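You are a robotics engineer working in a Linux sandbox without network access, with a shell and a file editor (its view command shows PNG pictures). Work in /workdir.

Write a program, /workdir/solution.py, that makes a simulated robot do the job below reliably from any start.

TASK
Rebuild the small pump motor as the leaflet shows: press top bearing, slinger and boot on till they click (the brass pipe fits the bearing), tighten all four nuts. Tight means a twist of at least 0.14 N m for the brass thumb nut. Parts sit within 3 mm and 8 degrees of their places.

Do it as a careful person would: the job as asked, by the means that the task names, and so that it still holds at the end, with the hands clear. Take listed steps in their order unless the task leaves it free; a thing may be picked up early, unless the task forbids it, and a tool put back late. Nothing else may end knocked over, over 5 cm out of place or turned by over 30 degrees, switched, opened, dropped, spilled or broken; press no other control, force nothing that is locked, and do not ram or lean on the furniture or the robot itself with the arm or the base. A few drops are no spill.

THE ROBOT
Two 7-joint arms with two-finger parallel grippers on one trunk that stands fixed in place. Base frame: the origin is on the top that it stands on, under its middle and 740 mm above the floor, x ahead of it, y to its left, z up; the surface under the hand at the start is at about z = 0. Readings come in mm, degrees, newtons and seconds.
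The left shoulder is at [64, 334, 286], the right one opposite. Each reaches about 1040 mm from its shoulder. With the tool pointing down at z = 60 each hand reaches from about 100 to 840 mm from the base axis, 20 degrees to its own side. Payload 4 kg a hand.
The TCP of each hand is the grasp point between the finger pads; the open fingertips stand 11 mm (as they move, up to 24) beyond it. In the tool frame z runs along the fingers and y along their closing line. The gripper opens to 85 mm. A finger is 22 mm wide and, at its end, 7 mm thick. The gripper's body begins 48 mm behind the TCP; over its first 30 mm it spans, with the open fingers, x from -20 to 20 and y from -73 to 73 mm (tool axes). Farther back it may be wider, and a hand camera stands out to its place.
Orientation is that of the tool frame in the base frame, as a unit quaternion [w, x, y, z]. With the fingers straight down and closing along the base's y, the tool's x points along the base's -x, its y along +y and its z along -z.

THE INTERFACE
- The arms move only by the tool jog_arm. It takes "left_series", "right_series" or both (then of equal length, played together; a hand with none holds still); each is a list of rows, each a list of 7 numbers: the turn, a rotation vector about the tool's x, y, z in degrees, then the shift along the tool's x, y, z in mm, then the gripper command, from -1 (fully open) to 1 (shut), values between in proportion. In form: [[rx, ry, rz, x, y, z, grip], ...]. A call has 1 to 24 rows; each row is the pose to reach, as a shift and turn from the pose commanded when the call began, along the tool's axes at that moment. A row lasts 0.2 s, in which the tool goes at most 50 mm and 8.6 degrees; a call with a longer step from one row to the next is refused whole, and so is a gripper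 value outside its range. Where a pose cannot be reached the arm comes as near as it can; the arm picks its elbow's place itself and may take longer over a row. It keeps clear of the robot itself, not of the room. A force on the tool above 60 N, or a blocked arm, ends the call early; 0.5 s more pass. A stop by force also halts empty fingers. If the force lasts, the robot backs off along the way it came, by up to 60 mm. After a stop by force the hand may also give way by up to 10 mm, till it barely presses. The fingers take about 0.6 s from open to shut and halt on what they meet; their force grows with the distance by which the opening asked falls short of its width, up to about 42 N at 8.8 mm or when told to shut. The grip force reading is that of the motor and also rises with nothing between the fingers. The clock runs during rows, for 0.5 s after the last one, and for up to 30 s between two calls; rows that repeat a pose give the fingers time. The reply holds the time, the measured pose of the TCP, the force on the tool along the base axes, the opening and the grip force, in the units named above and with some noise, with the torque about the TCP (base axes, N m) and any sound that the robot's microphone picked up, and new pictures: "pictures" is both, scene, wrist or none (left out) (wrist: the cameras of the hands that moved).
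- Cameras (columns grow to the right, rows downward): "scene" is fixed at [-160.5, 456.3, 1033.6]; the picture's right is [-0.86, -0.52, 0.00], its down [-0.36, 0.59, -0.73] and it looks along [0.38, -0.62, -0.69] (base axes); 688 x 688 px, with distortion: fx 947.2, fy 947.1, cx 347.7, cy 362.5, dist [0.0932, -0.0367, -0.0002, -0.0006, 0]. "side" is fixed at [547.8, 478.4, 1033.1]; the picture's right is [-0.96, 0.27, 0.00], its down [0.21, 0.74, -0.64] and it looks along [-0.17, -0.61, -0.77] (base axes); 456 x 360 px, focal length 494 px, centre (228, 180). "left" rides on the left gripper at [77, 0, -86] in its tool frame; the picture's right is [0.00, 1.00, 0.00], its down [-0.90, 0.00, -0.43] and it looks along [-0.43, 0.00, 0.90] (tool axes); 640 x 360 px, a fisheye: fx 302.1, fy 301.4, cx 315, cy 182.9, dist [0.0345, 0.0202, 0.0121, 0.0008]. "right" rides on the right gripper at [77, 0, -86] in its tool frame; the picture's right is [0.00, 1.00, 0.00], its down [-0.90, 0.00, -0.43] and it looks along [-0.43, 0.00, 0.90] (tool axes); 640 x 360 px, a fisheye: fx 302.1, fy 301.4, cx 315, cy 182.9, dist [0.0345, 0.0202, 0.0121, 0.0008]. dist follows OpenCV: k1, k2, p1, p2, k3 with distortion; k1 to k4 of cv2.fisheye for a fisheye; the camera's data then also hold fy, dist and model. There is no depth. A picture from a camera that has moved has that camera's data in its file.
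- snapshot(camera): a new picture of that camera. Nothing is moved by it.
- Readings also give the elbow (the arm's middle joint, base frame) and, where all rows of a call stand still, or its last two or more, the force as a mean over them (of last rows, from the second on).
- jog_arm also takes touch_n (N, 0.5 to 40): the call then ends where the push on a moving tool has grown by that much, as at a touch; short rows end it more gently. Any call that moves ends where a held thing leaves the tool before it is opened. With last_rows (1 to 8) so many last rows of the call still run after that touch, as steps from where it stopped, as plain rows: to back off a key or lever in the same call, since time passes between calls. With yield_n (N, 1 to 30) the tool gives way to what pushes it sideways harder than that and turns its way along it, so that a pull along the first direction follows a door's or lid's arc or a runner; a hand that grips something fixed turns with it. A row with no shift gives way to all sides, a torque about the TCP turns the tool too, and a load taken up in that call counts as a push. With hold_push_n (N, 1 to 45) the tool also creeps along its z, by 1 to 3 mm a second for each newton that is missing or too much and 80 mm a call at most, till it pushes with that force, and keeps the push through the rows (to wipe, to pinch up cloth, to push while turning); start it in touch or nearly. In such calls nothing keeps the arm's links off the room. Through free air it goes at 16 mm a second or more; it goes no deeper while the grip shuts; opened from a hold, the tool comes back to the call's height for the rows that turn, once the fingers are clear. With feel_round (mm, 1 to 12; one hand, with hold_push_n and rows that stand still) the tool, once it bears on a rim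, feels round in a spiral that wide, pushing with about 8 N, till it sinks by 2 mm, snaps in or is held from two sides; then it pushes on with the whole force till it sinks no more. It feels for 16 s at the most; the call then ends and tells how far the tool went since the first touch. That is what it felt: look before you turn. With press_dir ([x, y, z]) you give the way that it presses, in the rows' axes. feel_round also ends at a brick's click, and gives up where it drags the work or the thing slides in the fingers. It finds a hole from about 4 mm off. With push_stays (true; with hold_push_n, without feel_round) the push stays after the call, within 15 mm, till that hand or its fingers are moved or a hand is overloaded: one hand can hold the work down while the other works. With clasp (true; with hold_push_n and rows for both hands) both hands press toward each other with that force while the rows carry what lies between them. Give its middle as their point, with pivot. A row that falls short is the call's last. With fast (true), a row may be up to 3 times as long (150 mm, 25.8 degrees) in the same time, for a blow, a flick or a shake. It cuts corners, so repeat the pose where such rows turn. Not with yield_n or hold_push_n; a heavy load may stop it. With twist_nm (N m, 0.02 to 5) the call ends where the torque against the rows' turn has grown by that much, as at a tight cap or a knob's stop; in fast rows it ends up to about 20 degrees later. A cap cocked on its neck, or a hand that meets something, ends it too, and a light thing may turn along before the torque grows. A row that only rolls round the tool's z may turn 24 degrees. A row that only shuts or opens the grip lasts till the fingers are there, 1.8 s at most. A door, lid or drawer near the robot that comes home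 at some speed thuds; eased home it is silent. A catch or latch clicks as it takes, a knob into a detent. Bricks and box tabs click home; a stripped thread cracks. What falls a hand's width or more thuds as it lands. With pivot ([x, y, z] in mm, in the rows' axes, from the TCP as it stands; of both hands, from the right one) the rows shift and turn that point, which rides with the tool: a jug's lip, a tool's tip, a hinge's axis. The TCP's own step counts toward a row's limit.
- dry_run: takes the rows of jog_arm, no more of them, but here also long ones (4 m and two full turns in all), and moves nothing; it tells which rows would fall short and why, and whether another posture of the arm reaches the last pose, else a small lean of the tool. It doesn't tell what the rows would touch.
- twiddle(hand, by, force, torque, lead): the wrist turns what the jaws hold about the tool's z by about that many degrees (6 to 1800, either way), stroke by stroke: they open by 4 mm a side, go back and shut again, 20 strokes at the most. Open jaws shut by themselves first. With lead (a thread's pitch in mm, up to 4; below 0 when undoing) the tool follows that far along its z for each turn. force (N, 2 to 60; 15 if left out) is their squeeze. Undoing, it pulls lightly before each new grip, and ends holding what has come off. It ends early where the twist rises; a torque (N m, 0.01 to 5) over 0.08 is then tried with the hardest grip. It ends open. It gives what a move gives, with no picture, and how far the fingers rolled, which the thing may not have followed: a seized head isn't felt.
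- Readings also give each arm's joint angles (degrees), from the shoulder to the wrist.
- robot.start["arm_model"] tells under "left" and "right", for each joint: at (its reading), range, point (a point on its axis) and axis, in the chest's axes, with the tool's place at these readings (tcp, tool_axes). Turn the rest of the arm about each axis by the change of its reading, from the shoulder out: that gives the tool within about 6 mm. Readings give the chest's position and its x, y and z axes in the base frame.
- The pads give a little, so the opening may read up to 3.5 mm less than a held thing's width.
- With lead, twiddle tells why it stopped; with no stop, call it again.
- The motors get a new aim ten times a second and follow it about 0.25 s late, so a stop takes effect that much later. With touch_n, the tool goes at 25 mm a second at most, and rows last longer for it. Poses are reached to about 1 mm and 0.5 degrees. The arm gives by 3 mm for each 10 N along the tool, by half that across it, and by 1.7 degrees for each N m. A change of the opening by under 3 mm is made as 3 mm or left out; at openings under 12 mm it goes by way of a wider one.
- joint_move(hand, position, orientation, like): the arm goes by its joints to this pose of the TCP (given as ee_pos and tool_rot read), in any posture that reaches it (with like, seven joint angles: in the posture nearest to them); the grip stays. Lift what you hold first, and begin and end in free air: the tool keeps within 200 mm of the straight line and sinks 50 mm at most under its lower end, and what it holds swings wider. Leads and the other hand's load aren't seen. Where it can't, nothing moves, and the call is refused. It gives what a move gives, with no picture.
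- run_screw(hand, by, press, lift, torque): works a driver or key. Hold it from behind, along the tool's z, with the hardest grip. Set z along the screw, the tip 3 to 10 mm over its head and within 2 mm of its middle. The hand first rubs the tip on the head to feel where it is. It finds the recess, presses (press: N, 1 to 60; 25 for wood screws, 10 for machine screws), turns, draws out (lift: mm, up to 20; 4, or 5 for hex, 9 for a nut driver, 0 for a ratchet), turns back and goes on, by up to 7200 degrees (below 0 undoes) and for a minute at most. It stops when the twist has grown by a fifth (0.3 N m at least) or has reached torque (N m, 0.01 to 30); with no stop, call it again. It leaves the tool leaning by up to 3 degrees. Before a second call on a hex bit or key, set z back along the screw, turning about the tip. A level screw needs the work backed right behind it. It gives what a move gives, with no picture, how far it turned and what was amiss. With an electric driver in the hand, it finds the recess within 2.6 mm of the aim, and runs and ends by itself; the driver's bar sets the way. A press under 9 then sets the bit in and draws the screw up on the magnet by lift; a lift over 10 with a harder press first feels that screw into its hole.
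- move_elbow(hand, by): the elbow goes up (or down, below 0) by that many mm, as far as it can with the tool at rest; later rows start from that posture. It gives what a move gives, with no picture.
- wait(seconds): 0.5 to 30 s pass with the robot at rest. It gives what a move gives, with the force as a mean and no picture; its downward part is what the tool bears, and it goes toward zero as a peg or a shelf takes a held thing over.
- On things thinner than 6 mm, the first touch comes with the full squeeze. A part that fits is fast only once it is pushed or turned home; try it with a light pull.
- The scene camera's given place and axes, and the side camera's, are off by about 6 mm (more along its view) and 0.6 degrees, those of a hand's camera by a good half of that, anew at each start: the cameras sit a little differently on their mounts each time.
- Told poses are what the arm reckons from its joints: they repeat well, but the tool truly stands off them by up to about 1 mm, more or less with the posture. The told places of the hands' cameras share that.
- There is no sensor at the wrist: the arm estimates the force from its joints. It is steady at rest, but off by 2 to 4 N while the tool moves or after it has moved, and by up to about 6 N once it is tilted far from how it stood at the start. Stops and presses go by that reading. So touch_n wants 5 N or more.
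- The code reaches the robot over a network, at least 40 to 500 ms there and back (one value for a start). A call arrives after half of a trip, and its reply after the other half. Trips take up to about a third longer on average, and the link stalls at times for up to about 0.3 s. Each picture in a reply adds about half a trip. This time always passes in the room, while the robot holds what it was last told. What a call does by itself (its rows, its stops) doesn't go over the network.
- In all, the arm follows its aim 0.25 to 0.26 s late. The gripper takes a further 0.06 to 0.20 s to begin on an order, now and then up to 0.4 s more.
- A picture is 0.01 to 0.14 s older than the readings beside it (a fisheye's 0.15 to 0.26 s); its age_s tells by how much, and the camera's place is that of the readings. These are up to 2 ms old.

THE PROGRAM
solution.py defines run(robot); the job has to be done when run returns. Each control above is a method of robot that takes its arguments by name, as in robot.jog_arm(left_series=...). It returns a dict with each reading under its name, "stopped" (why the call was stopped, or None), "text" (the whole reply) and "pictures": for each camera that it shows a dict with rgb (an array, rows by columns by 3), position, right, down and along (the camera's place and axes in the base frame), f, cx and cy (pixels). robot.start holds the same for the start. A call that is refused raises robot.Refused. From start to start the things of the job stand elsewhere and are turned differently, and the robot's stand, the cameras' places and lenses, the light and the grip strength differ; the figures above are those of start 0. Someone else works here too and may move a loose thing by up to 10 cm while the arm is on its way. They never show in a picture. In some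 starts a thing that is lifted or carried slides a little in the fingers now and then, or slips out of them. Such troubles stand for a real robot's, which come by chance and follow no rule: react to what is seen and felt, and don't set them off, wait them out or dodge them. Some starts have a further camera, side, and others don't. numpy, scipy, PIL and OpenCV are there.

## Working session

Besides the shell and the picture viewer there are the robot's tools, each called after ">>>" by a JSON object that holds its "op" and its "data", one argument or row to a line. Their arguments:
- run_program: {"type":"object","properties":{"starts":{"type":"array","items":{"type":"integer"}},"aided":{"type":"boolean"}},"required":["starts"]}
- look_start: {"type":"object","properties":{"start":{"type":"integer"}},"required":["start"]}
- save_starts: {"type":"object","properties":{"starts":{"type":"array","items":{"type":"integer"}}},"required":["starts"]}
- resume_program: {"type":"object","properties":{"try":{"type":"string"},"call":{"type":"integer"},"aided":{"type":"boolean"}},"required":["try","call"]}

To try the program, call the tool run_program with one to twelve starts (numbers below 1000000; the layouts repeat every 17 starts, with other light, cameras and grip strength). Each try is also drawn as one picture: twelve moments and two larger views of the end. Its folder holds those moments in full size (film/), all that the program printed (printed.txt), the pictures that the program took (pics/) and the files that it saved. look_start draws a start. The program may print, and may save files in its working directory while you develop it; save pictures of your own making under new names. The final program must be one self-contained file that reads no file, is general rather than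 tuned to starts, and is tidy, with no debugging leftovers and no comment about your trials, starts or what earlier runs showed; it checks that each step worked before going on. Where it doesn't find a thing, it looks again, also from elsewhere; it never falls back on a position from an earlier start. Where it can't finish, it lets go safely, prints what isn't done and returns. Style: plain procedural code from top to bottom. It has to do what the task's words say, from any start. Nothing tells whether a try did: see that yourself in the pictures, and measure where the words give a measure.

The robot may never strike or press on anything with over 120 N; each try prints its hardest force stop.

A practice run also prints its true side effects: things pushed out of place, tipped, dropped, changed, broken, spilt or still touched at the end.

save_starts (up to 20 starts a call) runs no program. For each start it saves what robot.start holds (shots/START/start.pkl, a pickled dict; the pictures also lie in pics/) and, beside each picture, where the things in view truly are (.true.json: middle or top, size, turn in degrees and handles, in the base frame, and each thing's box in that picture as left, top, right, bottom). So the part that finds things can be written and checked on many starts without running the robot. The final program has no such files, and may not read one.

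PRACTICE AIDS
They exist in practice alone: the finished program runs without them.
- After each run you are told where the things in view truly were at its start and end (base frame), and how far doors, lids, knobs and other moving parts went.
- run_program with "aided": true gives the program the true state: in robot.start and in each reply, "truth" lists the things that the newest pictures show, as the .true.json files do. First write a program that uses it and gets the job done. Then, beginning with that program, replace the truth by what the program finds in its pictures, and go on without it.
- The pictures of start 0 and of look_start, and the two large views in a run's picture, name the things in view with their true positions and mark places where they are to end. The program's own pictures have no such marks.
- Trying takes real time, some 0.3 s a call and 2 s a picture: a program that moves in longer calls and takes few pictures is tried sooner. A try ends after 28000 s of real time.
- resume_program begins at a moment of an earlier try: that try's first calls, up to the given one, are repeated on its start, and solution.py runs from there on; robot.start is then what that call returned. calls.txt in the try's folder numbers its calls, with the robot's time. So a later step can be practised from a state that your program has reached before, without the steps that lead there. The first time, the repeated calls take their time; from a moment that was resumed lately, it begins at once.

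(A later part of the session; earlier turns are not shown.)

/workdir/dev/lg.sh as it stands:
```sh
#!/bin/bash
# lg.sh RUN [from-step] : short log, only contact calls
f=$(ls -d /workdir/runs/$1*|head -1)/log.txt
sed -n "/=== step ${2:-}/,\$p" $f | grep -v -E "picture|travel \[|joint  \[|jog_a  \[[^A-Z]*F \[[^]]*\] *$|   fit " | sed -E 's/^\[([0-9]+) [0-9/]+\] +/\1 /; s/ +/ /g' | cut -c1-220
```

```bash
cd /workdir; dev/lg.sh 024_start0 | head -150
```

```text
23 === step 0 after call 23 clear the room round the jig
23 === step 1 after call 23 fit the wave spring
23 take spring [ 403.8 -114.5 26.7 55. 0. ] 41.0
25 pinpoint spring [-0.7 0. ] 0.61 (0.56, 0.8, 1)
27 jog_a {'touch_n': 9} [ 402.6 -114.7 27.1 55. -0. ] w 41.6 F [-0.2 0.5 2.9] 
28 gauge spring 0.43 [-1.02, -0.67, -0.04, -0.0] 0.49
28 held truly off by [ 0.5 0.4 -1. ] tilt 0 told tilt 0.1
33 gauge spring 0.56 [0.14, 0.09, -1.15, -0.0] 0.71
33 held truly off by [0.8 0.8 0.2] tilt 0 told tilt 0.3
35 jog_a {'touch_n': 5} [ 381.1 -232.2 51.7 0. -0. ] w 28.8 F [0.9 0.8 2.6] stopped in row 9 : TOUCH
35 foot [0.2, -0.3, 26.1] seat 26
36 TRUTH wave spring [380.0, -232.0, 18.0] yaw 154.0 tilt 0 [14.0, 22.0]
38 inspect spring 0.54 0.54 -2
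38 === step 2 after call 38 fit the bottom bearing
38 take bearing [ 247.8 -154.5 27.6 20. 0. ] 42
42 pinpoint bearing [0. 0.] 0.33 (0.69, 0.47, 1)
44 jog_a {'touch_n': 9} [ 247.4 -155.1 27.9 20. -0. ] w 42.4 F [ 1.5 -0.3 2.4] 
45 gauge bearing 0.72 [0.08, -0.91, 0.01, -0.0] 0.81
45 held truly off by [ 0.2 1. -0.5] tilt 0 told tilt 0.1
49 gauge bearing 0.78 [-1.21, 0.06, 0.52, -0.0] 0.81
49 held truly off by [ 0.8 0.6 -1.3] tilt 0 told tilt 0.1
49 pinpoint rotor [0.7 0. ] 0.41 (0.5, 0.82, 1)
52 jog_a {'touch_n': 7} [ 332.1 -626.6 123.2 0. -0. ] w 30.0 F [-0.3 0.3 1.8] 
53 jog_a {'touch_n': 5} [ 332.6 -627.4 122.8 0. -0. ] w 30.0 F [-1.8 -0.3 3.1] stopped in row 6 : TOUCH
54 jog_a {'touch_n': 5} [ 332.5 -627.3 122.8 0. -0. ] w 30.0 F [-1.3 0.2 2.5] stopped in row 5 : TOUCH
54 dry fit 94.36
55 set aside bearing [ 425.9 -406.5 28.4 35.7 -0. ]
58 gauge bearing 0.67 [0.67, 0.05, 0.67, -0.0] 0.62
58 held truly off by [ 0.3 0.5 -1.1] tilt 0 told tilt 0.3
60 jog_a {'touch_n': 7} [ 425.8 -406.9 33.2 35.7 -0. ] w 29.6 F [0.1 1. 2.8] 
61 jog_a {'touch_n': 5} [ 425.5 -406.9 27.7 35.7 -0. ] w 29.6 F [-1.1 1.3 3.6] stopped in row 8 : TOUCH
62 TRUTH small ball bearing [426.0, -406.0, 5.0] yaw 90.0 tilt 0 [0.0, 9.0]
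63 take rotor [ 331.6 -626.1 126.5 0. 0. ] 22
66 pinpoint rotor [0. 0.] 0.43 (0.52, 0.82, 1)
68 jog_a {'touch_n': 9} [ 331.5 -626. 126.4 0. -0. ] w 21.6 F [-1.2 1. 2.6] 
69 gauge rotor 0.57 [-0.18, -0.44, 0.06, -0.02] 0.83
69 held truly off by [ 0.6 0.1 -0. ] tilt 0 told tilt 0.1
70 set aside rotor [ 245.3 -120.9 126.7 95.9 -0. ]
74 gauge rotor 0.45 [0.48, 0.14, 0.77, 0.26] 0.78
74 held truly off by [-0.1 0.5 -1. ] tilt 0 told tilt 0.3
76 jog_a {'touch_n': 7} [ 245.5 -121.7 131.7 95.9 -0. ] w 9.6 F [0.7 1.1 0.4] 
77 jog_a {'touch_n': 5} [ 245.6 -121.4 126.9 95.9 -0. ] w 9.6 F [-0.2 -0.8 -1.2] stopped in row 7 : TOUCH
78 TRUTH small rotor [245.0, -121.0, 69.0] yaw -22.0 tilt 1 [0.0, 138.0]
79 take bearing [ 254.5 -693.3 28.2 90. 30. ] 42
82 pinpoint bearing [ 0. -0.7] 0.37 (0.61, 0.61, 1)
84 jog_a {'touch_n': 9} [ 255.1 -692.9 28.4 90. 30. ] w 42.0 F [-0.5 0.4 2.1] 
85 gauge bearing 0.55 [-0.13, -0.57, 0.05, 0.0] 0.52
85 held truly off by [-1.6 0.5 0.4] tilt 0 told tilt 0.0
86 set aside bearing [419.6 -58.5 28.3 158.1 30. ]
90 gauge bearing 0.45 [-0.14, 0.02, -1.1, 0.0] 0.32
90 held truly off by [0.2 0.9 1.6] tilt 4 told tilt 0.1
92 jog_a {'touch_n': 7} [420. -58.8 31.1 158.1 30. ] w 30.0 F [-0.8 0.7 1.9] 
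93 jog_a {'touch_n': 5} [420.3 -58.7 29.5 158.1 30. ] w 30.0 F [-1.1 -1. 3.4] stopped in row 4 : TOUCH
94 jog_a {'touch_n': 5} [420.3 -58.5 29.5 158.1 30. ] w 30.0 F [-1.2 -1. 4.3] stopped in row 4 : TOUCH
95 TRUTH small ball bearing [426.0, -61.0, 5.0] yaw -131.0 tilt 0 [0.0, 9.0]
96 take bearing [425.2 -61. 27.6 348.1 0. ] 42
100 pinpoint bearing [1.4 0.7] 0.62 (0.69, 0.9, 1)
102 jog_a {'touch_n': 9} [426.6 -59.5 27.7 -11.9 -0. ] w 40.4 F [-1. 0.6 2.5] 
103 gauge bearing 0.73 [0.1, -0.64, 0.05, -0.0] 0.75
103 held truly off by [ 0.6 1.2 -0.5] tilt 0 told tilt 0.2
108 gauge bearing 0.7 [-0.39, -0.11, 0.82, -0.0] 0.74
108 held truly off by [ 0.5 0.9 -0.4] tilt 0 told tilt 0.1
110 jog_a {'touch_n': 7} [ 380.1 -231.9 58.1 0. -0. ] w 30.0 F [-0.6 0.2 2.2] 
111 jog_a {'touch_n': 5} [ 380.2 -231.9 51.8 0. -0. ] w 30.0 F [-1.9 0.6 4.4] 
111 foot [-0.1, 0.1, 23.2] seat 24.5
112 TRUTH small ball bearing [380.0, -232.0, 27.0] yaw -119.0 tilt 0 [22.0, 31.0]
114 inspect bearing 0.84 0.84 -2
114 === step 3 after call 114 fit the stator
116 nameplate 271.5 3.0 [ 0.7 -2.1] 0.3
116 take stator [ 203.3 -449.4 68.5 361.5 15. ] 85
118 pinpoint stator [1.4 0. ] 0.25 (0.6, 0.41, 1)
120 jog_a {'touch_n': 9} [ 204.6 -449.7 68.3 1.5 15. ] w 84.8 F [0.4 1.6 1.5] 
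121 gauge stator 0.47 [-0.07, -0.59, 0.13, 0.03] 0.49
121 held truly off by [-0.4 0.7 -0. ] tilt 0 told tilt 0.2
122 jog_a [ 205.6 -451.1 99.5 1.5 15. ] w 0.0 F [-1. 1. 0.4] stopped in row 3 : the held thing left the tool
122 TROUBLE the stator slipped out of the fingers
137 found 18 of 18 [('fan', [148.0, -567.0], 0.42), ('bell', [453.0, -637.0], 0.36), ('stator', [203.0, -447.0], 0.32), ('bearing', [426.0, -405.0], 0.62), ('pipe', [492.0, -426.0], 0.56), ('nut', [481.0, -191.0], 0.56),
139 nameplate 271.5 3.0 [ 0.7 -2.1] 0.3
139 take stator [ 202.6 -446.7 68.5 361.5 15. ] 85
141 pinpoint stator [ 1.4 -0.7] 0.26 (0.6, 0.42, 1)
143 jog_a {'touch_n': 9} [ 203.6 -447.2 69. 1.5 15. ] w 85.2 F [-0.6 1.7 1.7] 
144 TRUTH small stator [204.0, -447.0, 40.0] yaw 2.0 tilt 0 [0.0, 80.0]
144 gauge stator 0.49 [0.44, -0.64, -0.04, -0.05] 0.52
144 held truly off by [-1. 0.3 0.2] tilt 0 told tilt 0.2
145 set aside stator [140.6 -61.4 69.2 114.1 15. ]
146 jog_a [ 203.7 -447.3 209.9 1.5 15. ] w 0.0 F [1.6 1.7 0.6] stopped in row 3 : the held thing left the tool
146 TRUTH small stator [203.0, -422.0, 40.0] yaw 3.0 tilt 0 [0.0, 80.0]
146 TROUBLE the stator slipped out of the fingers
161 found 18 of 18 [('fan', [149.0, -567.0], 0.4), ('bell', [453.0, -637.0], 0.35), ('stator', [203.0, -421.0], 0.33), ('bearing', [426.0, -405.0], 0.61), ('spacer', [310.0, -333.0], 0.57), ('pipe', [492.0, -426.0], 0.56
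163 nameplate 272.0 4.0 [ 0.7 -2.1] 0.3
163 take stator [ 202. -420.5 68.5 352. 15. ] 85
165 pinpoint stator [ 0.7 -0.7] 0.26 (0.58, 0.44, 1)
167 jog_a {'touch_n': 9} [ 202.6 -421.7 69. -8. 15. ] w 85.2 F [-0.2 0.3 1.9] 
168 gauge stator 0.46 [1.33, -0.65, 0.17, -0.16] 0.49
168 held truly off by [-1.1 0.8 -0.2] tilt 0 told tilt 0.1
169 jog_a [ 202.2 -421.2 98.8 -8. 15. ] w 68.0 F [-0.1 1. -0.1] stopped in row 3 : the held thing left the tool
169 TROUBLE the stator slipped out of the fingers
184 found 18 of 18 [('fan', [148.0, -567.0], 0.42), ('bell', [453.0, -637.0], 0.36), ('stator', [201.0, -420.0], 0.34), ('bearing', [426.0, -405.0], 0.61), ('nut', [480.0, -190.0], 0.57), ('pipe', [492.0, -426.0], 0.56),
186 nameplate 270.5 3.0 [ 0.7 -2.1] 0.29
186 take stator [ 200.7 -419.8 68.5 345.5 15. ] 85
188 pinpoint stator [ 0.7 -0.7] 0.25 (0.58, 0.44, 1)
190 jog_a {'touch_n': 9} [ 201.3 -419.9 68.1 -14.5 15. ] w 84.8 F [0.3 0.5 1.8] 
191 gauge stator 0.49 [0.49, -0.61, 0.16, -0.0] 0.51
191 held truly off by [-0.1 0.7 -0.2] tilt 0 told tilt 0.3
192 set aside stator [140.5 -61.8 68.8 91.5 15. ]
193 jog_a [ 200.6 -419.7 208.6 -14.5 15. ] w 32.0 F [-0.7 1.6 0.2] stopped in row 3 : the held thing left the tool
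193 TRUTH small stator [202.0, -404.0, 40.0] yaw 0.0 tilt 0 [0.0, 80.0]
193 TROUBLE the stator slipped out of the fingers
208 found 18 of 18 [('fan', [148.0, -567.0], 0.42), ('bell', [453.0, -637.0], 0.35), ('stator', [202.0, -403.0], 0.34), ('bearing', [426.0, -405.0], 0.62), ('spacer', [310.0, -333.0], 0.6), ('pipe', [492.0, -426.0], 0.57
210 nameplate 269.5 3.0 [ 0.7 -2.1] 0.27
210 take stator [ 201.2 -402.5 68.9 359.5 20. ] 85
212 pinpoint stator [ 0.7 -0.7] 0.28 (0.57, 0.49, 1)
214 jog_a {'touch_n': 9} [ 201.7 -403.9 69.2 -0.5 20. ] w 85.2 F [0.6 1.6 1.9] 
215 gauge stator 0.5 [0.8, -0.4, 0.14, -0.03] 0.61
215 held truly off by [-1. 0.5 -0.1] tilt 0 told tilt 0.1
216 set aside stator [140.4 -61.9 69.8 100.3 20. ]
220 gauge stator 0.41 [1.93, -0.22, 4.22, -0.21] 0.48
220 held truly off by [-1.2 0. -0.2] tilt 1 told tilt 0.2
222 jog_a {'touch_n': 7} [140.7 -62.3 78.4 100.3 20. ] w 82.8 F [-1. 1.4 -4.8] 
223 jog_a {'touch_n': 5} [140.3 -62.5 74.6 100.3 20. ] w 82.8 F [-0.2 1.1 -5.4] stopped in row 7 : TOUCH
224 TRUTH small stator [140.0, -62.0, 40.0] yaw 105.0 tilt 0 [0.0, 80.0]
225 take stator [139.8 -61.6 67.9 295.3 0. ] 85
228 pinpoint stator [ 0.7 -0.7] 0.38 (0.55, 0.69, 1)
230 jog_a {'touch_n': 9} [140.2 -61.1 67.5 -64.7 -0. ] w 85.2 F [-0.6 -0.6 2.7] 
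231 gauge stator 0.44 [0.07, -0.58, -0.06, -0.24] 0.49
231 held truly off by [0.3 0.7 0.1] tilt 0 told tilt 0.2
235 gauge stator 0.37 [1.33, 0.08, 0.26, -0.04] 0.41
235 held truly off by [-1.4 0.7 -0.6] tilt 0 told tilt 0.2
237 jog_a {'touch_n': 7} [ 380.7 -233.4 94.8 104.8 -0.2] w 82.8 F [ 1.3 -0.7 -4.3] 
238 jog_a {'touch_n': 5} [ 380.7 -233.4 90.2 104.8 -0.2] w 82.8 F [ 0.6 1. -3.9] stopped in row 7 : TOUCH
238 foot [-0.4, -0.3, 22.1] seat 22
239 TRUTH small stator [381.0, -232.0, 62.0] yaw -86.0 tilt 0 [22.0, 102.0]
241 inspect stator 0.49 0.49 2
241 === step 4 after call 241 fit the rotor
241 take rotor [ 245.7 -119.8 126.5 0. 0. ] 22
243 pinpoint rotor [ 0. -0.7] 0.49 (0.53, 0.93, 1)
245 jog_a {'touch_n': 9} [ 245.8 -120.7 126.7 0. -0. ] w 22.0 F [0.8 0.8 2.8] 
246 gauge rotor 0.57 [0.05, -0.53, 0.07, -0.01] 0.82
246 held truly off by [ 0.3 0.8 -0.1] tilt 0 told tilt 0.1
251 gauge rotor 0.55 [0.02, -0.21, 0.54, -0.01] 0.66
251 held truly off by [ 0.9 1. -0.4] tilt 0 told tilt 0.1
253 jog_a {'touch_n': 7} [ 380. -232. 153.7 0. -0. ] w 9.6 F [-0.8 0.4 0.8] 
254 jog_a {'touch_n': 5} [ 380.1 -231.9 148.7 0. -0. ] w 9.6 F [-0.3 0.7 0.4] stopped in row 7 : TOUCH
254 foot [0.1, 0.3, 21.5] seat 22
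255 TRUTH small rotor [380.0, -232.0, 91.0] yaw -22.0 tilt 0 [22.0, 160.0]
257 inspect rotor 0.71 0.71 0
257 tip [0.42, -0.04, 0.03] 0.54 0.71
257 === step 5 after call 257 fit the fan
257 take fan [ 147.7 -566.5 45.9 0. 0. ] 29.6
259 pinpoint fan [1.4 0. ] 0.37 (0.6, 0.62, 1)
```

View /workdir/runs/024_start1/film.png

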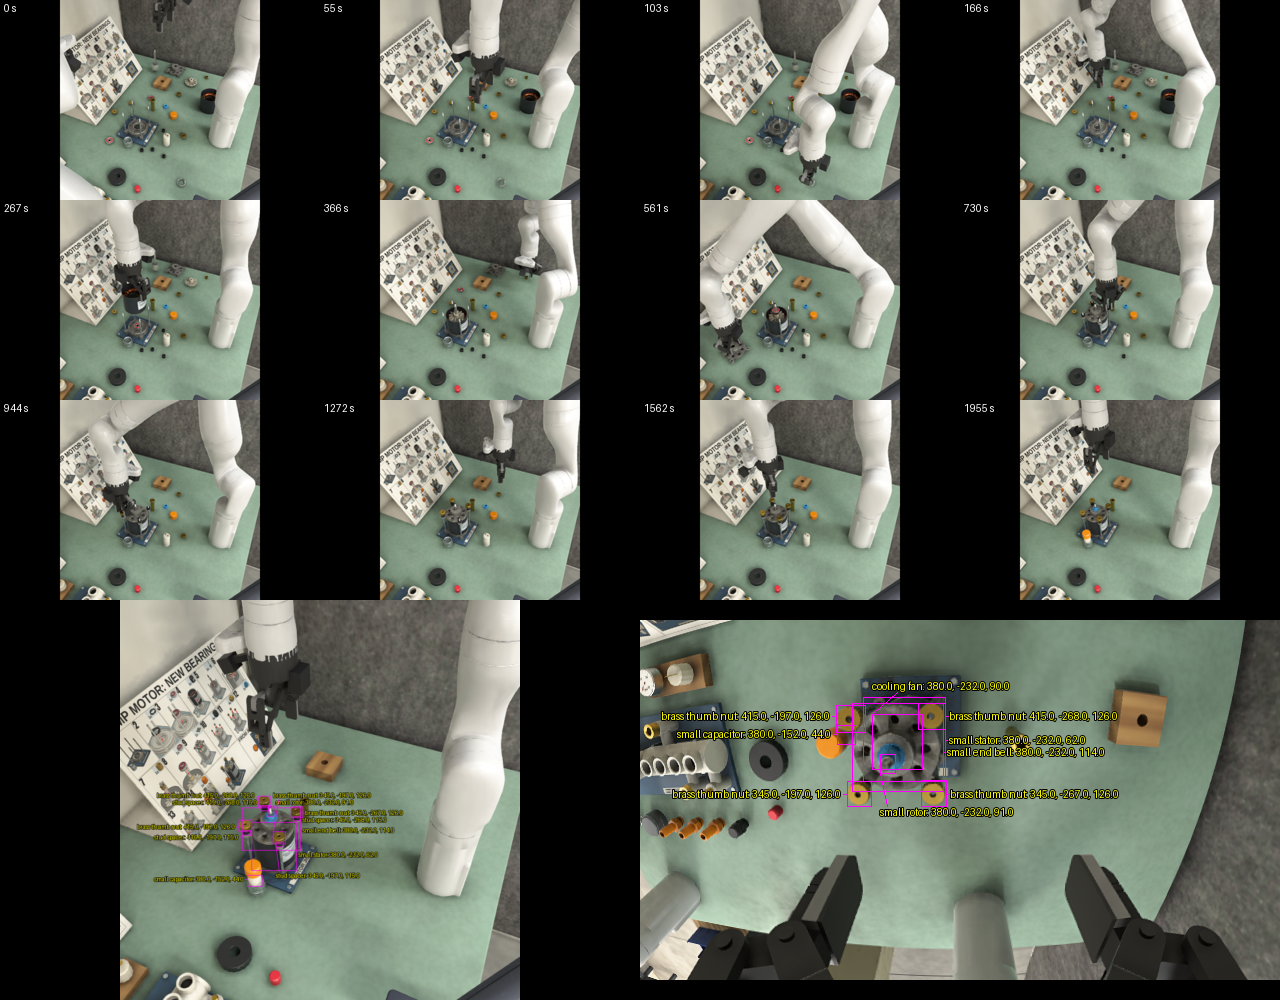

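```bash
cd /workdir; dev/lg.sh 024_start0 5 | cut -c1-260; grep -n -B12 -A3 "left the tool" runs/024_start0/log.txt | tail -75 | cut -c1-230
```

```text
257 === step 5 after call 257 fit the fan
257 take fan [ 147.7 -566.5 45.9 0. 0. ] 29.6
259 pinpoint fan [1.4 0. ] 0.37 (0.6, 0.62, 1)
261 jog_a {'touch_n': 9} [ 148.8 -566.6 46. 0. -0. ] w 30.0 F [0. 0.7 2.5] 
262 gauge fan 0.49 [0.21, -0.7, -0.08, -0.0] 0.8
262 held truly off by [-0.1 0.2 0.1] tilt 0 told tilt 0.2
266 gauge fan 0.48 [0.67, -0.0, -0.86, 0.0] 0.67
266 held truly off by [-0.8 0.7 1. ] tilt 0 told tilt 0.2
268 jog_a {'touch_n': 7} [ 379.8 -231.9 126.1 0. -0. ] w 18.0 F [-0.7 0.2 1. ] 
269 jog_a {'touch_n': 5} [ 380. -232.1 121.5 0. -0. ] w 18.0 F [1.1 0.9 1.7] stopped in row 7 : TOUCH
269 foot [0.7, -0.0, 76.3] seat 76
270 TRUTH cooling fan [380.0, -232.0, 90.0] yaw 35.0 tilt 0 [76.0, 104.0]
272 inspect fan 0.44 0.44 2
272 tip [0.49, 0.07, 0.02] 0.59 0.6
272 === step 6 after call 272 fit the sleeve
272 take sleeve [ 187.2 -274.8 28.3 55. 25. ] 27.6
277 pinpoint sleeve [-0.7 0.7] 0.46 (0.67, 0.68, 1)
279 jog_a {'touch_n': 9} [ 186.6 -273.8 28.5 55. 25. ] w 27.6 F [0.7 2.1 3.1] 
280 gauge sleeve 0.63 [-1.29, -0.63, 0.01, -0.0] 0.49
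280 held truly off by [-0.2 0.6 0.7] tilt 1 told tilt 0.1
281 set aside sleeve [ 246.5 -115.6 28.2 79.6 25. ]
284 gauge sleeve 0.62 [-0.59, -0.02, 1.06, 0.0] 0.48
284 held truly off by [ 0.3 0.6 -0.9] tilt 0 told tilt 0.2
286 jog_a {'touch_n': 7} [ 247.2 -114.7 33. 79.6 25. ] w 15.2 F [-0.9 0.4 2.4] 
287 jog_a {'touch_n': 5} [ 246.9 -114.3 28.5 79.6 25. ] w 15.2 F [-0.5 0.8 3.4] stopped in row 7 : TOUCH
288 TRUTH brass shaft sleeve [246.0, -120.0, 6.0] yaw -110.0 tilt 0 [0.0, 12.0]
289 take sleeve [ 245.1 -120.9 27.4 364.6 0. ] 27.6
292 pinpoint sleeve [1.4 1.4] 0.49 (0.77, 0.64, 1)
294 jog_a {'touch_n': 9} [ 246.3 -119.5 27. 4.6 -0. ] w 28.4 F [-1.2 0.4 1.9] 
295 gauge sleeve 0.8 [-0.2, -0.6, 0.01, -0.0] 0.77
295 held truly off by [0.4 0.1 0. ] tilt 0 told tilt 0.1
298 TRUTH brass shaft sleeve [309.0, -151.0, 6.0] yaw -114.0 tilt 0 [0.0, 12.0]
298 TROUBLE the sleeve slipped out of the fingers
313 found 15 of 15 [('bell', [453.0, -637.0], 0.35), ('bearing', [426.0, -405.0], 0.61), ('spacer', [310.0, -333.0], 0.58), ('pipe', [492.0, -426.0], 0.55), ('spacer', [364.0, -383.0], 0.55), ('nut', [319.0, -536.0], 0.5
313 take sleeve [ 309.1 -149.8 27.4 90. 0. ] 27.6
315 pinpoint sleeve [-0.7 0. ] 0.54 (0.7, 0.77, 1)
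317 jog_a {'touch_n': 9} [ 308.6 -149.7 27.4 90. -0. ] w 27.6 F [1.2 0. 2.2] 
318 gauge sleeve 0.45 [0.02, -0.59, 0.0, -0.0] 0.57
318 held truly off by [-1.1 0.1 0. ] tilt 0 told tilt 0.1
322 gauge sleeve 0.73 [-1.84, -0.07, -0.21, -0.0] 0.62
322 held truly off by [0.5 1.1 0.3] tilt 0 told tilt 0.1
324 jog_a {'touch_n': 7} [ 382.4 -232. 135.9 0. -0. ] w 15.6 F [-0.4 1. 2.1] 
325 jog_a {'touch_n': 5} [ 382.2 -232.1 130.7 0. -0. ] w 15.6 F [-0.3 1.1 2.4] stopped in row 7 : TOUCH
325 foot [-0.2, -0.3, 103.5] seat 103.5
326 TRUTH brass shaft sleeve [381.0, -232.0, 110.0] yaw 156.0 tilt 0 [104.0, 116.0]
328 inspect sleeve 0.46 0.46 -2
328 tip [0.55, 0.24, 0.01] 0.54 0.6
328 === step 7 after call 328 fit the top bearing
328 take bearing [ 425.8 -405.2 27.6 0. 0. ] 42
332 pinpoint bearing [0. 0.] 0.22 (0.68, 0.32, 1)
334 jog_a {'touch_n': 9} [ 425.4 -405.4 27.7 0. -0. ] w 42.4 F [1.4 0.2 2.1] 
335 gauge bearing 0.71 [-0.14, -0.72, 0.0, -0.0] 0.79
335 held truly off by [ 0.5 0.3 -0.5] tilt 1 told tilt 0.1
336 TROUBLE the bearing slipped out of the fingers
338 jog_a {'touch_n': 15} [ 425.5 -405.4 95.5 0. -0. ] w 28.8 F [ 0.2 1.4 -0.5] 
352 found 14 of 14 [('bell', [453.0, -637.0], 0.35), ('bearing', [426.0, -403.0], 0.62), ('spacer', [310.0, -333.0], 0.57), ('spacer', [364.0, -383.0], 0.56), ('pipe', [492.0, -426.0], 0.55), ('nut', [319.0, -536.0], 0.5
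352 take bearing [ 425.8 -403.2 27.6 0. 0. ] 42
356 pinpoint bearing [0. 0.] 0.22 (0.69, 0.32, 1)
358 jog_a {'touch_n': 9} [ 425.5 -403.3 27.4 0. -0. ] w 42.0 F [0. 0.3 2.9] 
359 TRUTH small ball bearing [426.0, -403.0, 5.0] yaw 89.0 tilt 1 [0.0, 9.0]
359 gauge bearing 0.71 [-0.34, -0.83, 0.01, -0.0] 0.8
359 held truly off by [ 0.5 0.3 -0.5] tilt 1 told tilt 0.0
362 TRUTH small ball bearing [357.0, -229.0, 102.0] yaw 68.0 tilt 155 [90.0, 114.0]
362 TROUBLE the bearing slipped out of the fingers
377 found 14 of 14 [('bell', [453.0, -637.0], 0.36), ('spacer', [310.0, -333.0], 0.57), ('spacer', [364.0, -383.0], 0.56), ('pipe', [492.0, -426.0], 0.55), ('nut', [319.0, -536.0], 0.52), ('spacer', [474.0, -337.0], 0.49
377 take bearing [260.5 -5.2 27.6 0. 0. ] 42
379 pinpoint bearing [-2.1 -1.4] 0.14 (0.25, 0.58, 1)
379 TROUBLE the bearing is no longer where it was
381 jog_a {'touch_n': 15} [260.8 -5.3 95.2 0. -0. ] w 50.0 F [-0.9 0.7 0.5] 
395 found 14 of 14 [('bell', [453.0, -637.0], 0.35), ('spacer', [310.0, -333.0], 0.59), ('pipe', [492.0, -426.0], 0.57), ('spacer', [364.0, -383.0], 0.55), ('nut', [319.0, -536.0], 0.5), ('nut', [480.0, -190.0], 0.48), (
395 take bearing [260.5 -4.5 27.6 5. 0. ] 42
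397 pinpoint bearing [-2.1 -0.7] 0.14 (0.26, 0.53, 1)
397 TROUBLE the bearing is no longer where it was
399 jog_a {'touch_n': 15} [260.8 -4.4 95.3 5. -0. ] w 50.4 F [ 0.5 0.5 -0.3] 
413 found 14 of 14 [('bell', [453.0, -637.0], 0.36), ('spacer', [310.0, -333.0], 0.57), ('pipe', [492.0, -426.0], 0.57), ('spacer', [365.0, -383.0], 0.53), ('nut', [319.0, -536.0], 0.5), ('nut', [481.0, -190.0], 0.5), ('
413 take bearing [260.5 -4.5 27.6 5. 0. ] 42
415 pinpoint bearing [-2.1 -2.8] 0.15 (0.25, 0.58, 1)
415 TROUBLE the bearing is no longer where it was
417 jog_a {'touch_n': 15} [260. -4.3 94.8 5. -0. ] w 50.4 F [ 0.3 0.7 -1.2] 
283-[145 337/461]     jog_a  [ 204.3 -446.8   98.4    1.5   15. ] w 82.8 F [ 0.9  0.1 -6.7] 
284-[145 337/461] set aside stator [140.6 -61.4  69.2 114.1  15. ]
285-[145 337/461] travel [140.6 -61.4  99.2 114.1  15. ] [[204.0, -447.0, 209.0], [141.0, -61.0, 249.0]]
286:[146 339/464]     jog_a  [ 203.7 -447.3  209.9    1.5   15. ] w 0.0 F [1.6 1.7 0.6] stopped in row 3 : the held thing left the tool
287-[146 339/464]     TRUTH small stator [203.0, -422.0, 40.0] yaw 3.0 tilt 0 [0.0, 80.0]
288-[146 339/464] TROUBLE the stator slipped out of the fingers
289-[147 340/466]     jog_a  [ 203.7 -447.2  209.8    1.5   15. ] w 8.0 F [1.7 1.7 0.6] 
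--
325-[163 387/529] travel [ 225.3 -423.7  156.4  352.    15. ] [[203.0, -481.0, 150.0], [225.0, -424.0, 156.0]]
326-[164 392/534]     joint  [ 225.3 -424.   156.1   -8.    15. ] w 85.2 F [0.2 0.4 1.3] 
327-[165 394/537]     jog_a  [ 225.2 -424.1  156.1   -8.    15. ] w 85.2 F [0.2 0.4 1.2] 
328-[165 394/537]     picture 51 3
329-[165 394/537] pinpoint stator [ 0.7 -0.7] 0.26 (0.58, 0.44, 1)
330-[165 394/537]    fit [-0.2 -0.2  0. ] 0.39
331-[166 395/539]     jog_a  [ 209.7 -422.2   95.8   -8.    15. ] w 85.2 F [-0.2  0.4  2.7] 
332-[167 398/542]     jog_a {'touch_n': 9} [ 202.6 -421.7   69.    -8.    15. ] w 85.2 F [-0.2  0.3  1.9] 
333-[168 400/547]     jog_a  [ 203.1 -421.9   69.    -8.    15. ] w 82.8 F [0.8 0.3 4.4] 
334-[168 400/547]     picture 52 3
335-[168 400/547] gauge stator 0.46 [1.33, -0.65, 0.17, -0.16] 0.49
336-[168 400/547]     held truly off by [-1.1  0.8 -0.2] tilt 0 told tilt 0.1
337:[169 402/549]     jog_a  [ 202.2 -421.2   98.8   -8.    15. ] w 68.0 F [-0.1  1.  -0.1] stopped in row 3 : the held thing left the tool
338-[169 402/549] TROUBLE the stator slipped out of the fingers
339-[170 403/551]     jog_a  [ 202.5 -421.3   98.8   -8.    15. ] w 76.0 F [-0.3  1.5 -0.5] 
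340-[170 403/551] travel [ 439.8 -201.2  300.     0.     0. ] [[203.0, -421.0, 99.0], [440.0, -201.0, 300.0]]
--
378-[188 456/624]     picture 61 3
379-[188 456/624] pinpoint stator [ 0.7 -0.7] 0.25 (0.58, 0.44, 1)
380-[188 456/624]    fit [-0.2  0.  -0. ] 0.38
381-[189 457/625]     jog_a  [ 208.1 -422.2   96.5  -14.5   15. ] w 84.8 F [ 0.4 -0.1  2.3] 
382-[190 459/627]     jog_a {'touch_n': 9} [ 201.3 -419.9   68.1  -14.5   15. ] w 84.8 F [0.3 0.5 1.8] 
383-[191 461/632]     jog_a  [ 201.6 -420.6   68.5  -14.5   15. ] w 82.8 F [ 1.3  2.3 -0.1] 
384-[191 461/632]     picture 62 3
385-[191 461/632] gauge stator 0.49 [0.49, -0.61, 0.16, -0.0] 0.51
386-[191 461/632]     held truly off by [-0.1  0.7 -0.2] tilt 0 told tilt 0.3
387-[192 463/634]     jog_a  [ 201.6 -420.6   99.2  -14.5   15. ] w 82.8 F [-1.   0.1 -6.2] 
388-[192 463/634] set aside stator [140.5 -61.8  68.8  91.5  15. ]
389-[192 463/635] travel [140.5 -61.8  98.8  91.5  15. ] [[201.0, -420.0, 208.0], [140.0, -62.0, 248.0]]
390:[193 465/638]     jog_a  [ 200.6 -419.7  208.6  -14.5   15. ] w 32.0 F [-0.7  1.6  0.2] stopped in row 3 : the held thing left the tool
391-[193 465/638]     TRUTH small stator [202.0, -404.0, 40.0] yaw 0.0 tilt 0 [0.0, 80.0]
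392-[193 465/638] TROUBLE the stator slipped out of the fingers
393-[194 466/639]     jog_a  [ 200.4 -419.9  208.7  -14.5   15. ] w 40.0 F [1.  1.6 0.6] 
--
593-[292 703/963]     picture 89 6
594-[292 703/963] pinpoint sleeve [1.4 1.4] 0.49 (0.77, 0.64, 1)
595-[292 703/963]    fit [-0.7  0.1  0. ] 0.86
596-[293 704/965]     jog_a  [ 245.9 -119.8   41.3    4.6   -0. ] w 28.4 F [0.2 0.6 2. ] 
597-[294 706/966]     jog_a {'touch_n': 9} [ 246.3 -119.5   27.     4.6   -0. ] w 28.4 F [-1.2  0.4  1.9] 
598-[295 708/970]     jog_a  [ 246.3 -119.5   27.     4.6   -0. ] w 15.6 F [-1.3  0.4  1.8] 
599-[295 708/970]     picture 90 6
600-[295 708/970] gauge sleeve 0.8 [-0.2, -0.6, 0.01, -0.0] 0.77
601-[295 708/970]     held truly off by [0.4 0.1 0. ] tilt 0 told tilt 0.1
602-[296 709/972]     jog_a  [ 245.9 -120.    57.7    4.6   -0. ] w 15.6 F [-0.6  1.3 -0.9] 
603-[296 709/972] travel [ 381.  -231.8  207.     0.    -0. ] [[246.0, -119.0, 207.0], [381.0, -232.0, 207.0]]
604-[297 711/974]     jog_a  [ 245.4 -119.3  206.5    4.6   -0. ] w 15.6 F [-0.2  1.4 -0.6] 
605:[298 713/977]     joint  [ 314.4 -159.2  207.5    2.5    0.1] w 0.0 F [-1.   1.6  0.9] stopped : the held thing left the tool heard: thud
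606-[298 713/977]     TRUTH brass shaft sleeve [309.0, -151.0, 6.0] yaw -114.0 tilt 0 [0.0, 12.0]
607-[298 713/977] TROUBLE the sleeve slipped out of the fingers
608-[299 714/979]     jog_a  [ 313.1 -158.4  207.1    2.5    0.1] w 8.0 F [ 0.5 -0.1  0.9] 
--
726-[356 850/1172] pinpoint bearing [0. 0.] 0.22 (0.69, 0.32, 1)
727-[356 850/1172]    fit [ 0.  -0.2  0. ] 0.87
728-[357 851/1173]     jog_a  [ 425.6 -403.6   37.7    0.    -0. ] w 42.0 F [0.1 0.6 1. ] 
729-[358 853/1175]     jog_a {'touch_n': 9} [ 425.5 -403.3   27.4    0.    -0. ] w 42.0 F [0.  0.3 2.9] 
730-[359 855/1178]     jog_a  [ 425.6 -403.5   28.1    0.    -0. ] w 30.0 F [ 0.1 -0.2  3. ] 
731-[359 855/1178]     TRUTH small ball bearing [426.0, -403.0, 5.0] yaw 89.0 tilt 1 [0.0, 9.0]
732-[359 855/1178]     picture 112 7
733-[359 855/1178] gauge bearing 0.71 [-0.34, -0.83, 0.01, -0.0] 0.8
734-[359 855/1178]     held truly off by [ 0.5  0.3 -0.5] tilt 1 told tilt 0.0
735-[360 856/1180]     jog_a  [ 425.7 -403.8   57.6    0.    -0. ] w 30.0 F [ 0.2  0.3 -0.5] 
736-[360 856/1180] travel [ 380.5 -231.8  208.1    0.    -0. ] [[426.0, -403.0, 208.0], [380.0, -232.0, 208.0]]
737-[361 858/1183]     jog_a  [ 425.8 -403.2  208.4    0.    -0. ] w 30.0 F [0.8 1.7 0.8] 
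738:[362 860/1189]     joint  [ 398.  -268.9  208.5    0.    -0. ] w 0.0 F [-0.7  1.4  0.3] stopped : the held thing left the tool
739-[362 860/1189]     TRUTH small ball bearing [357.0, -229.0, 102.0] yaw 68.0 tilt 155 [90.0, 114.0]
740-[362 860/1189] TROUBLE the bearing slipped out of the fingers
741-[363 861/1190]     jog_a  [ 398.4 -269.1  208.5    0.    -0. ] w 8.0 F [-0.8  2.2  0.4] 
```

```bash
cd /workdir; for s in 0 1 2 3 4 5; do echo "-- $s"; grep -E "gauge|held truly|\] take " runs/024_start$s/log.txt | sed -E 's/^\[([0-9]+) [0-9/]+\] +/\1 /; s/ +/ /g' | python3 -c "
import sys,re
L=[l.strip() for l in sys.stdin]; first=False; lean=''
for i,l in enumerate(L):
    if ' take ' in l: first=True; lean=re.findall(r'(-?[\d.]+) ?\]',l)[0]; continue
    if 'gauge' in l:
        x=eval(re.search(r'\[.*\]',l).group()); nxt=L[i+1] if i+1<len(L) and 'truly' in L[i+1] else ''
        t=re.search(r'tilt (\d+)',nxt); off=re.search(r'\[(.*)\]',nxt); off=[float(v) for v in off.group(1).split()] if off else [0,0,0]
        if max(abs(x[0]),abs(x[2]),abs(x[3]))>2 or 'stator' in l or (t and int(t.group(1))>1) or max(map(abs,off))>1.9 or float(l.split()[-1])<0.35: print(l,'lean',lean,'first' if first else '',nxt.split('by')[-1])
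        first=False
"; done
```

```text
-- 0
90 gauge bearing 0.45 [-0.14, 0.02, -1.1, 0.0] 0.32 lean 30.   [0.2 0.9 1.6] tilt 4 told tilt 0.1
121 gauge stator 0.47 [-0.07, -0.59, 0.13, 0.03] 0.49 lean 15. first  [-0.4 0.7 -0. ] tilt 0 told tilt 0.2
144 gauge stator 0.49 [0.44, -0.64, -0.04, -0.05] 0.52 lean 15. first  [-1. 0.3 0.2] tilt 0 told tilt 0.2
168 gauge stator 0.46 [1.33, -0.65, 0.17, -0.16] 0.49 lean 15. first  [-1.1 0.8 -0.2] tilt 0 told tilt 0.1
191 gauge stator 0.49 [0.49, -0.61, 0.16, -0.0] 0.51 lean 15. first  [-0.1 0.7 -0.2] tilt 0 told tilt 0.3
215 gauge stator 0.5 [0.8, -0.4, 0.14, -0.03] 0.61 lean 20. first  [-1. 0.5 -0.1] tilt 0 told tilt 0.1
220 gauge stator 0.41 [1.93, -0.22, 4.22, -0.21] 0.48 lean 20.   [-1.2 0. -0.2] tilt 1 told tilt 0.2
231 gauge stator 0.44 [0.07, -0.58, -0.06, -0.24] 0.49 lean 0. first  [0.3 0.7 0.1] tilt 0 told tilt 0.2
235 gauge stator 0.37 [1.33, 0.08, 0.26, -0.04] 0.41 lean 0.   [-1.4 0.7 -0.6] tilt 0 told tilt 0.2
-- 1
108 gauge stator 0.46 [-0.07, 0.16, 0.17, -0.08] 0.56 lean 15. first  [-0.5 0.1 0. ] tilt 0 told tilt 0.2
113 gauge stator 0.44 [0.35, -0.35, 0.07, -0.14] 0.4 lean 15.   [-0.8 0.1 0.3] tilt 0 told tilt 0.2
123 gauge stator 0.42 [0.4, -0.21, -0.13, -0.08] 0.46 lean 0. first  [-0.6 0.5 0.2] tilt 0 told tilt 0.2
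127 gauge stator 0.32 [-2.51, 0.13, 1.91, -0.94] 0.33 lean 0.   [ 2.2 0. -2.2] tilt 0 told tilt 0.8
409 gauge nut 0.62 [-0.27, -0.08, -0.01, 0.0] 0.31 lean 0. first 
444 gauge nut -0.02 [-1.46, -0.18, -0.02, -0.0] 0.02 lean 25. first  [-0.5 -0. -0.3] tilt 1 told tilt 0.1
-- 2
30 gauge spring 0.58 [0.07, -0.22, -0.02, -0.0] 0.52 lean 0. first  [2.7 0.5 0.1] tilt 0 told tilt 0.2
35 gauge spring 0.52 [0.01, 0.01, -0.17, -0.0] 0.57 lean 0.   [2.3 0.1 0.3] tilt 0 told tilt 0.2
-- 3
35 gauge spring 0.64 [-0.6, -0.38, 0.95, 0.0] 0.67 lean 0.   [ 2.1 -0.8 -1. ] tilt 1 told tilt 0.1
74 gauge stator 0.45 [0.35, 0.31, 0.05, -0.09] 0.52 lean 25. first  [ 0.3 -0.5 -0.3] tilt 0 told tilt 0.3
79 gauge stator 0.5 [-1.47, -0.12, 0.88, 0.9] 0.48 lean 25.   [ 1.8 -0.3 -1. ] tilt 0 told tilt 0.8
89 gauge stator 0.44 [0.58, 0.58, 0.01, -0.2] 0.51 lean 0. first  [ 0.5 -0.9 -0. ] tilt 0 told tilt 0.3
93 gauge stator 0.41 [1.39, -0.2, 0.29, -0.24] 0.47 lean 0.   [-1.3 -0.4 -0.7] tilt 0 told tilt 0.3
159 gauge bearing 0.71 [-0.82, -0.07, 1.04, 0.0] 0.73 lean 20.   [ 2.1 -0.6 -2.1] tilt 0 told tilt 0.2
319 gauge spacer 0.57 [-1.27, -0.02, -0.64, -0.0] 0.54 lean 0.   [ 2.1 -0.8 -0.4] tilt 0 told tilt 0.2
336 gauge nut 0.65 [2.51, 0.15, 1.96, -0.0] 0.74 lean 0.   [-2.8 -1. 2.2] tilt 3 told tilt 0.0
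342 gauge nut 0.67 [0.02, -0.09, -0.61, -0.0] 0.82 lean 0.   [-2.8 -1.3 2.7] tilt 3 told tilt 0.0
416 gauge nut 0.82 [-0.52, 0.02, 0.56, 0.0] 0.79 lean 0.   [ 0.9 -0.5 -1.2] tilt 2 told tilt 0.3
519 gauge boot 0.52 [0.43, 0.03, -0.03, 0.0] 0.32 lean 20.  
-- 4
66 gauge bearing 0.7 [-1.45, -0.04, 2.23, 0.0] 0.59 lean 30.   [ 1.5 0.2 -2.4] tilt 1 told tilt 0.3
120 gauge stator 0.42 [-0.45, -0.62, 0.01, -0.08] 0.51 lean 0. first  [-0.8 0.8 0. ] tilt 0 told tilt 0.2
124 gauge stator 0.42 [0.28, 0.12, 0.26, -0.27] 0.52 lean 0.   [-1.1 0.4 -0.4] tilt 0 told tilt 0.3
188 gauge sleeve 0.53 [0.82, -0.06, 0.21, -0.0] 0.2 lean -50.   [-0.4 0.6 0.2] tilt 0 told tilt 0.1
-- 5
92 gauge bearing 0.61 [-2.09, -0.38, 1.06, -0.0] 0.6 lean -25.   [ 1.1 -0.2 -2.1] tilt 0 told tilt 0.2
123 gauge stator 0.49 [0.32, -0.14, 0.17, -0.01] 0.41 lean 20. first  [-0.9 0.2 0. ] tilt 0 told tilt 0.1
128 gauge stator 0.44 [0.02, 0.28, 0.85, -0.2] 0.5 lean 20.   [-0.5 0.2 -1.1] tilt 0 told tilt 0.3
138 gauge stator 0.45 [0.11, 0.1, 0.1, 0.0] 0.51 lean 0. first  [-1.2 0.4 -0.1] tilt 0 told tilt 0.3
142 gauge stator 0.39 [-1.18, -0.22, -0.14, -0.03] 0.48 lean 0.   [-0.2 0. -0.3] tilt 0 told tilt 0.1
359 gauge spacer 0.38 [0.01, 0.07, 0.01, -0.0] 0.24 lean 0. first  [-0.9 0.5 -0. ] tilt 0 told tilt 0.1
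```

```bash
cd /workdir; grep -h -A14 "=== step 8" runs/024_start3/log.txt | head -3;  grep -n -B14 -A8 "TROUBLE" runs/024_start3/log.txt | cut -c1-200; grep -h "left the tool" -r runs/*/log.txt | wc -l; grep -l "left the tool" -r runs/*/log.txt runs/*/printed.txt; head -c 600 runs/024_start0/calls.txt
```

```text
[180 344/529] === step 8 after call 180 set the pipe on the top bearing
[180 344/529] take pipe [ 394.3 -150.6   72.2  275.     0. ] 32.4
[180 344/529] travel [ 394.3 -150.6  120.2  275.     0. ] [[380.0, 67.0, 245.0], [394.0, -151.0, 120.0]]
389-[199 378/599]     jog_a  [380.   67.3 214.    0.    0. ] w 0.0 F [0.1 0.8 4.8] 
390-[200 380/607]     jog_a  [380.2  67.7 214.    0.    0. ] w 0.0 F [-0.1  0.8 12.2] 
391-[201 382/616]     jog_a  [380.3  67.1 213.9   0.    0. ] w 0.0 F [-1.2  0.9 17.2] 
392-[202 384/625]     jog_a  [380.4  67.5 212.9   0.    0. ] w 0.0 F [-1.4 -0.5 22.3]  heard: snap
393-[203 388/641]     jog_a  [380.   67.  213.9   0.    0. ] w 0.0 F [-0.3  1.3 -0.6] 
394-[204 389/643]     jog_a  [380.  67. 249.   0.   0.] w 0.0 F [-0.1  1.1  0.5] 
395-[204 389/643] === step 10 after call 204 put the pipe back
396-[204 389/643] travel [379.3  67.8 245.2   0.    0. ] [[380.0, 67.0, 249.0], [379.0, 68.0, 245.0]]
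397-[205 390/644]     joint  [379.4  67.8 245.    0.    0. ] w 0.0 F [0.5 0.7 1.2] 
398-[206 392/645]     jog_a  [379.3  67.7 219.3   0.    0. ] w 32.9 F [0.4 1.2 0.8] 
399-[207 393/648]     jog_a {'touch_n': 9} [379.2  67.9 196.3   0.    0. ] w 32.9 F [-1.1  1.9  0. ] 
400-[208 395/652]     jog_a  [378.9  67.9 197.7   0.    0. ] w 21.7 F [-0.4  1.5 -0.2] 
401-[208 395/652]     picture 51 10
402-[209 396/655]     jog_a  [379.   67.5 234.4   0.    0. ] w 0.0 F [ 0.2  1.4 -1. ] stopped in row 4 : the held thing left the tool
403:[209 396/655] TROUBLE the pipe slipped out of the fingers
404-[210 398/657]     jog_a  [379.1  67.6 234.7   0.    0. ] w 8.0 F [ 0.3  1.4 -1.1] 
405-[210 398/657] travel [439.6  96.8 300.    0.    0. ] [[379.0, 68.0, 234.0], [440.0, 97.0, 300.0]]
406-[211 400/659]     joint  [439.6  96.4 299.7   0.   -0. ] w 8.0 F [-0.1  1.5  0.3] 
407-[212 402/662]     jog_a  [439.7  96.4 300.    0.   -0. ] w 85.0 F [-0.3  1.3  0.1] 
408-[212 402/662]     picture 52 10
409-[212 402/662] travel [439.6 -83.2 300.    0.    0. ] [[440.0, 97.0, 300.0], [440.0, -83.0, 300.0]]
410-[213 404/665]     joint  [439.2 -83.5 299.7   0.   -0. ] w 85.0 F [-0.2  0.5  0.6] 
411-[214 406/667]     jog_a  [439.2 -83.1 299.4   0.   -0. ] w 85.0 F [-0.2  0.6  0.6] 
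7
runs/024_start0/log.txt
runs/024_start3/log.txt
1 5.2 s jog_arm
2 8.1 s joint_move
3 9.6 s jog_arm
4 15.3 s joint_move
5 16.8 s jog_arm
6 22.6 s joint_move
7 24.1 s jog_arm
8 29.8 s joint_move
9 31.3 s jog_arm
10 33.9 s joint_move
11 35.4 s jog_arm
12 37.9 s joint_move
13 39.5 s jog_arm
14 42.1 s joint_move
15 43.6 s jog_arm
16 45.9 s joint_move
17 47.3 s jog_arm
18 49.9 s joint_move
19 51.5 s jog_arm
20 58.3 s joint_move
21 59.7 s jog_arm
22 62.4 s joint_move
23 63.9 s jog_arm
24 79.1 s joint_move
25 81.0 s jog_arm
26 82.3 s jog_arm
27 83.5 s jog_arm
28 85.4 s jog_arm
29 86.9 s jog_arm
30 88.6 s jog_arm
31 91.7 s joint_move
32 93.4 s jog_a
```

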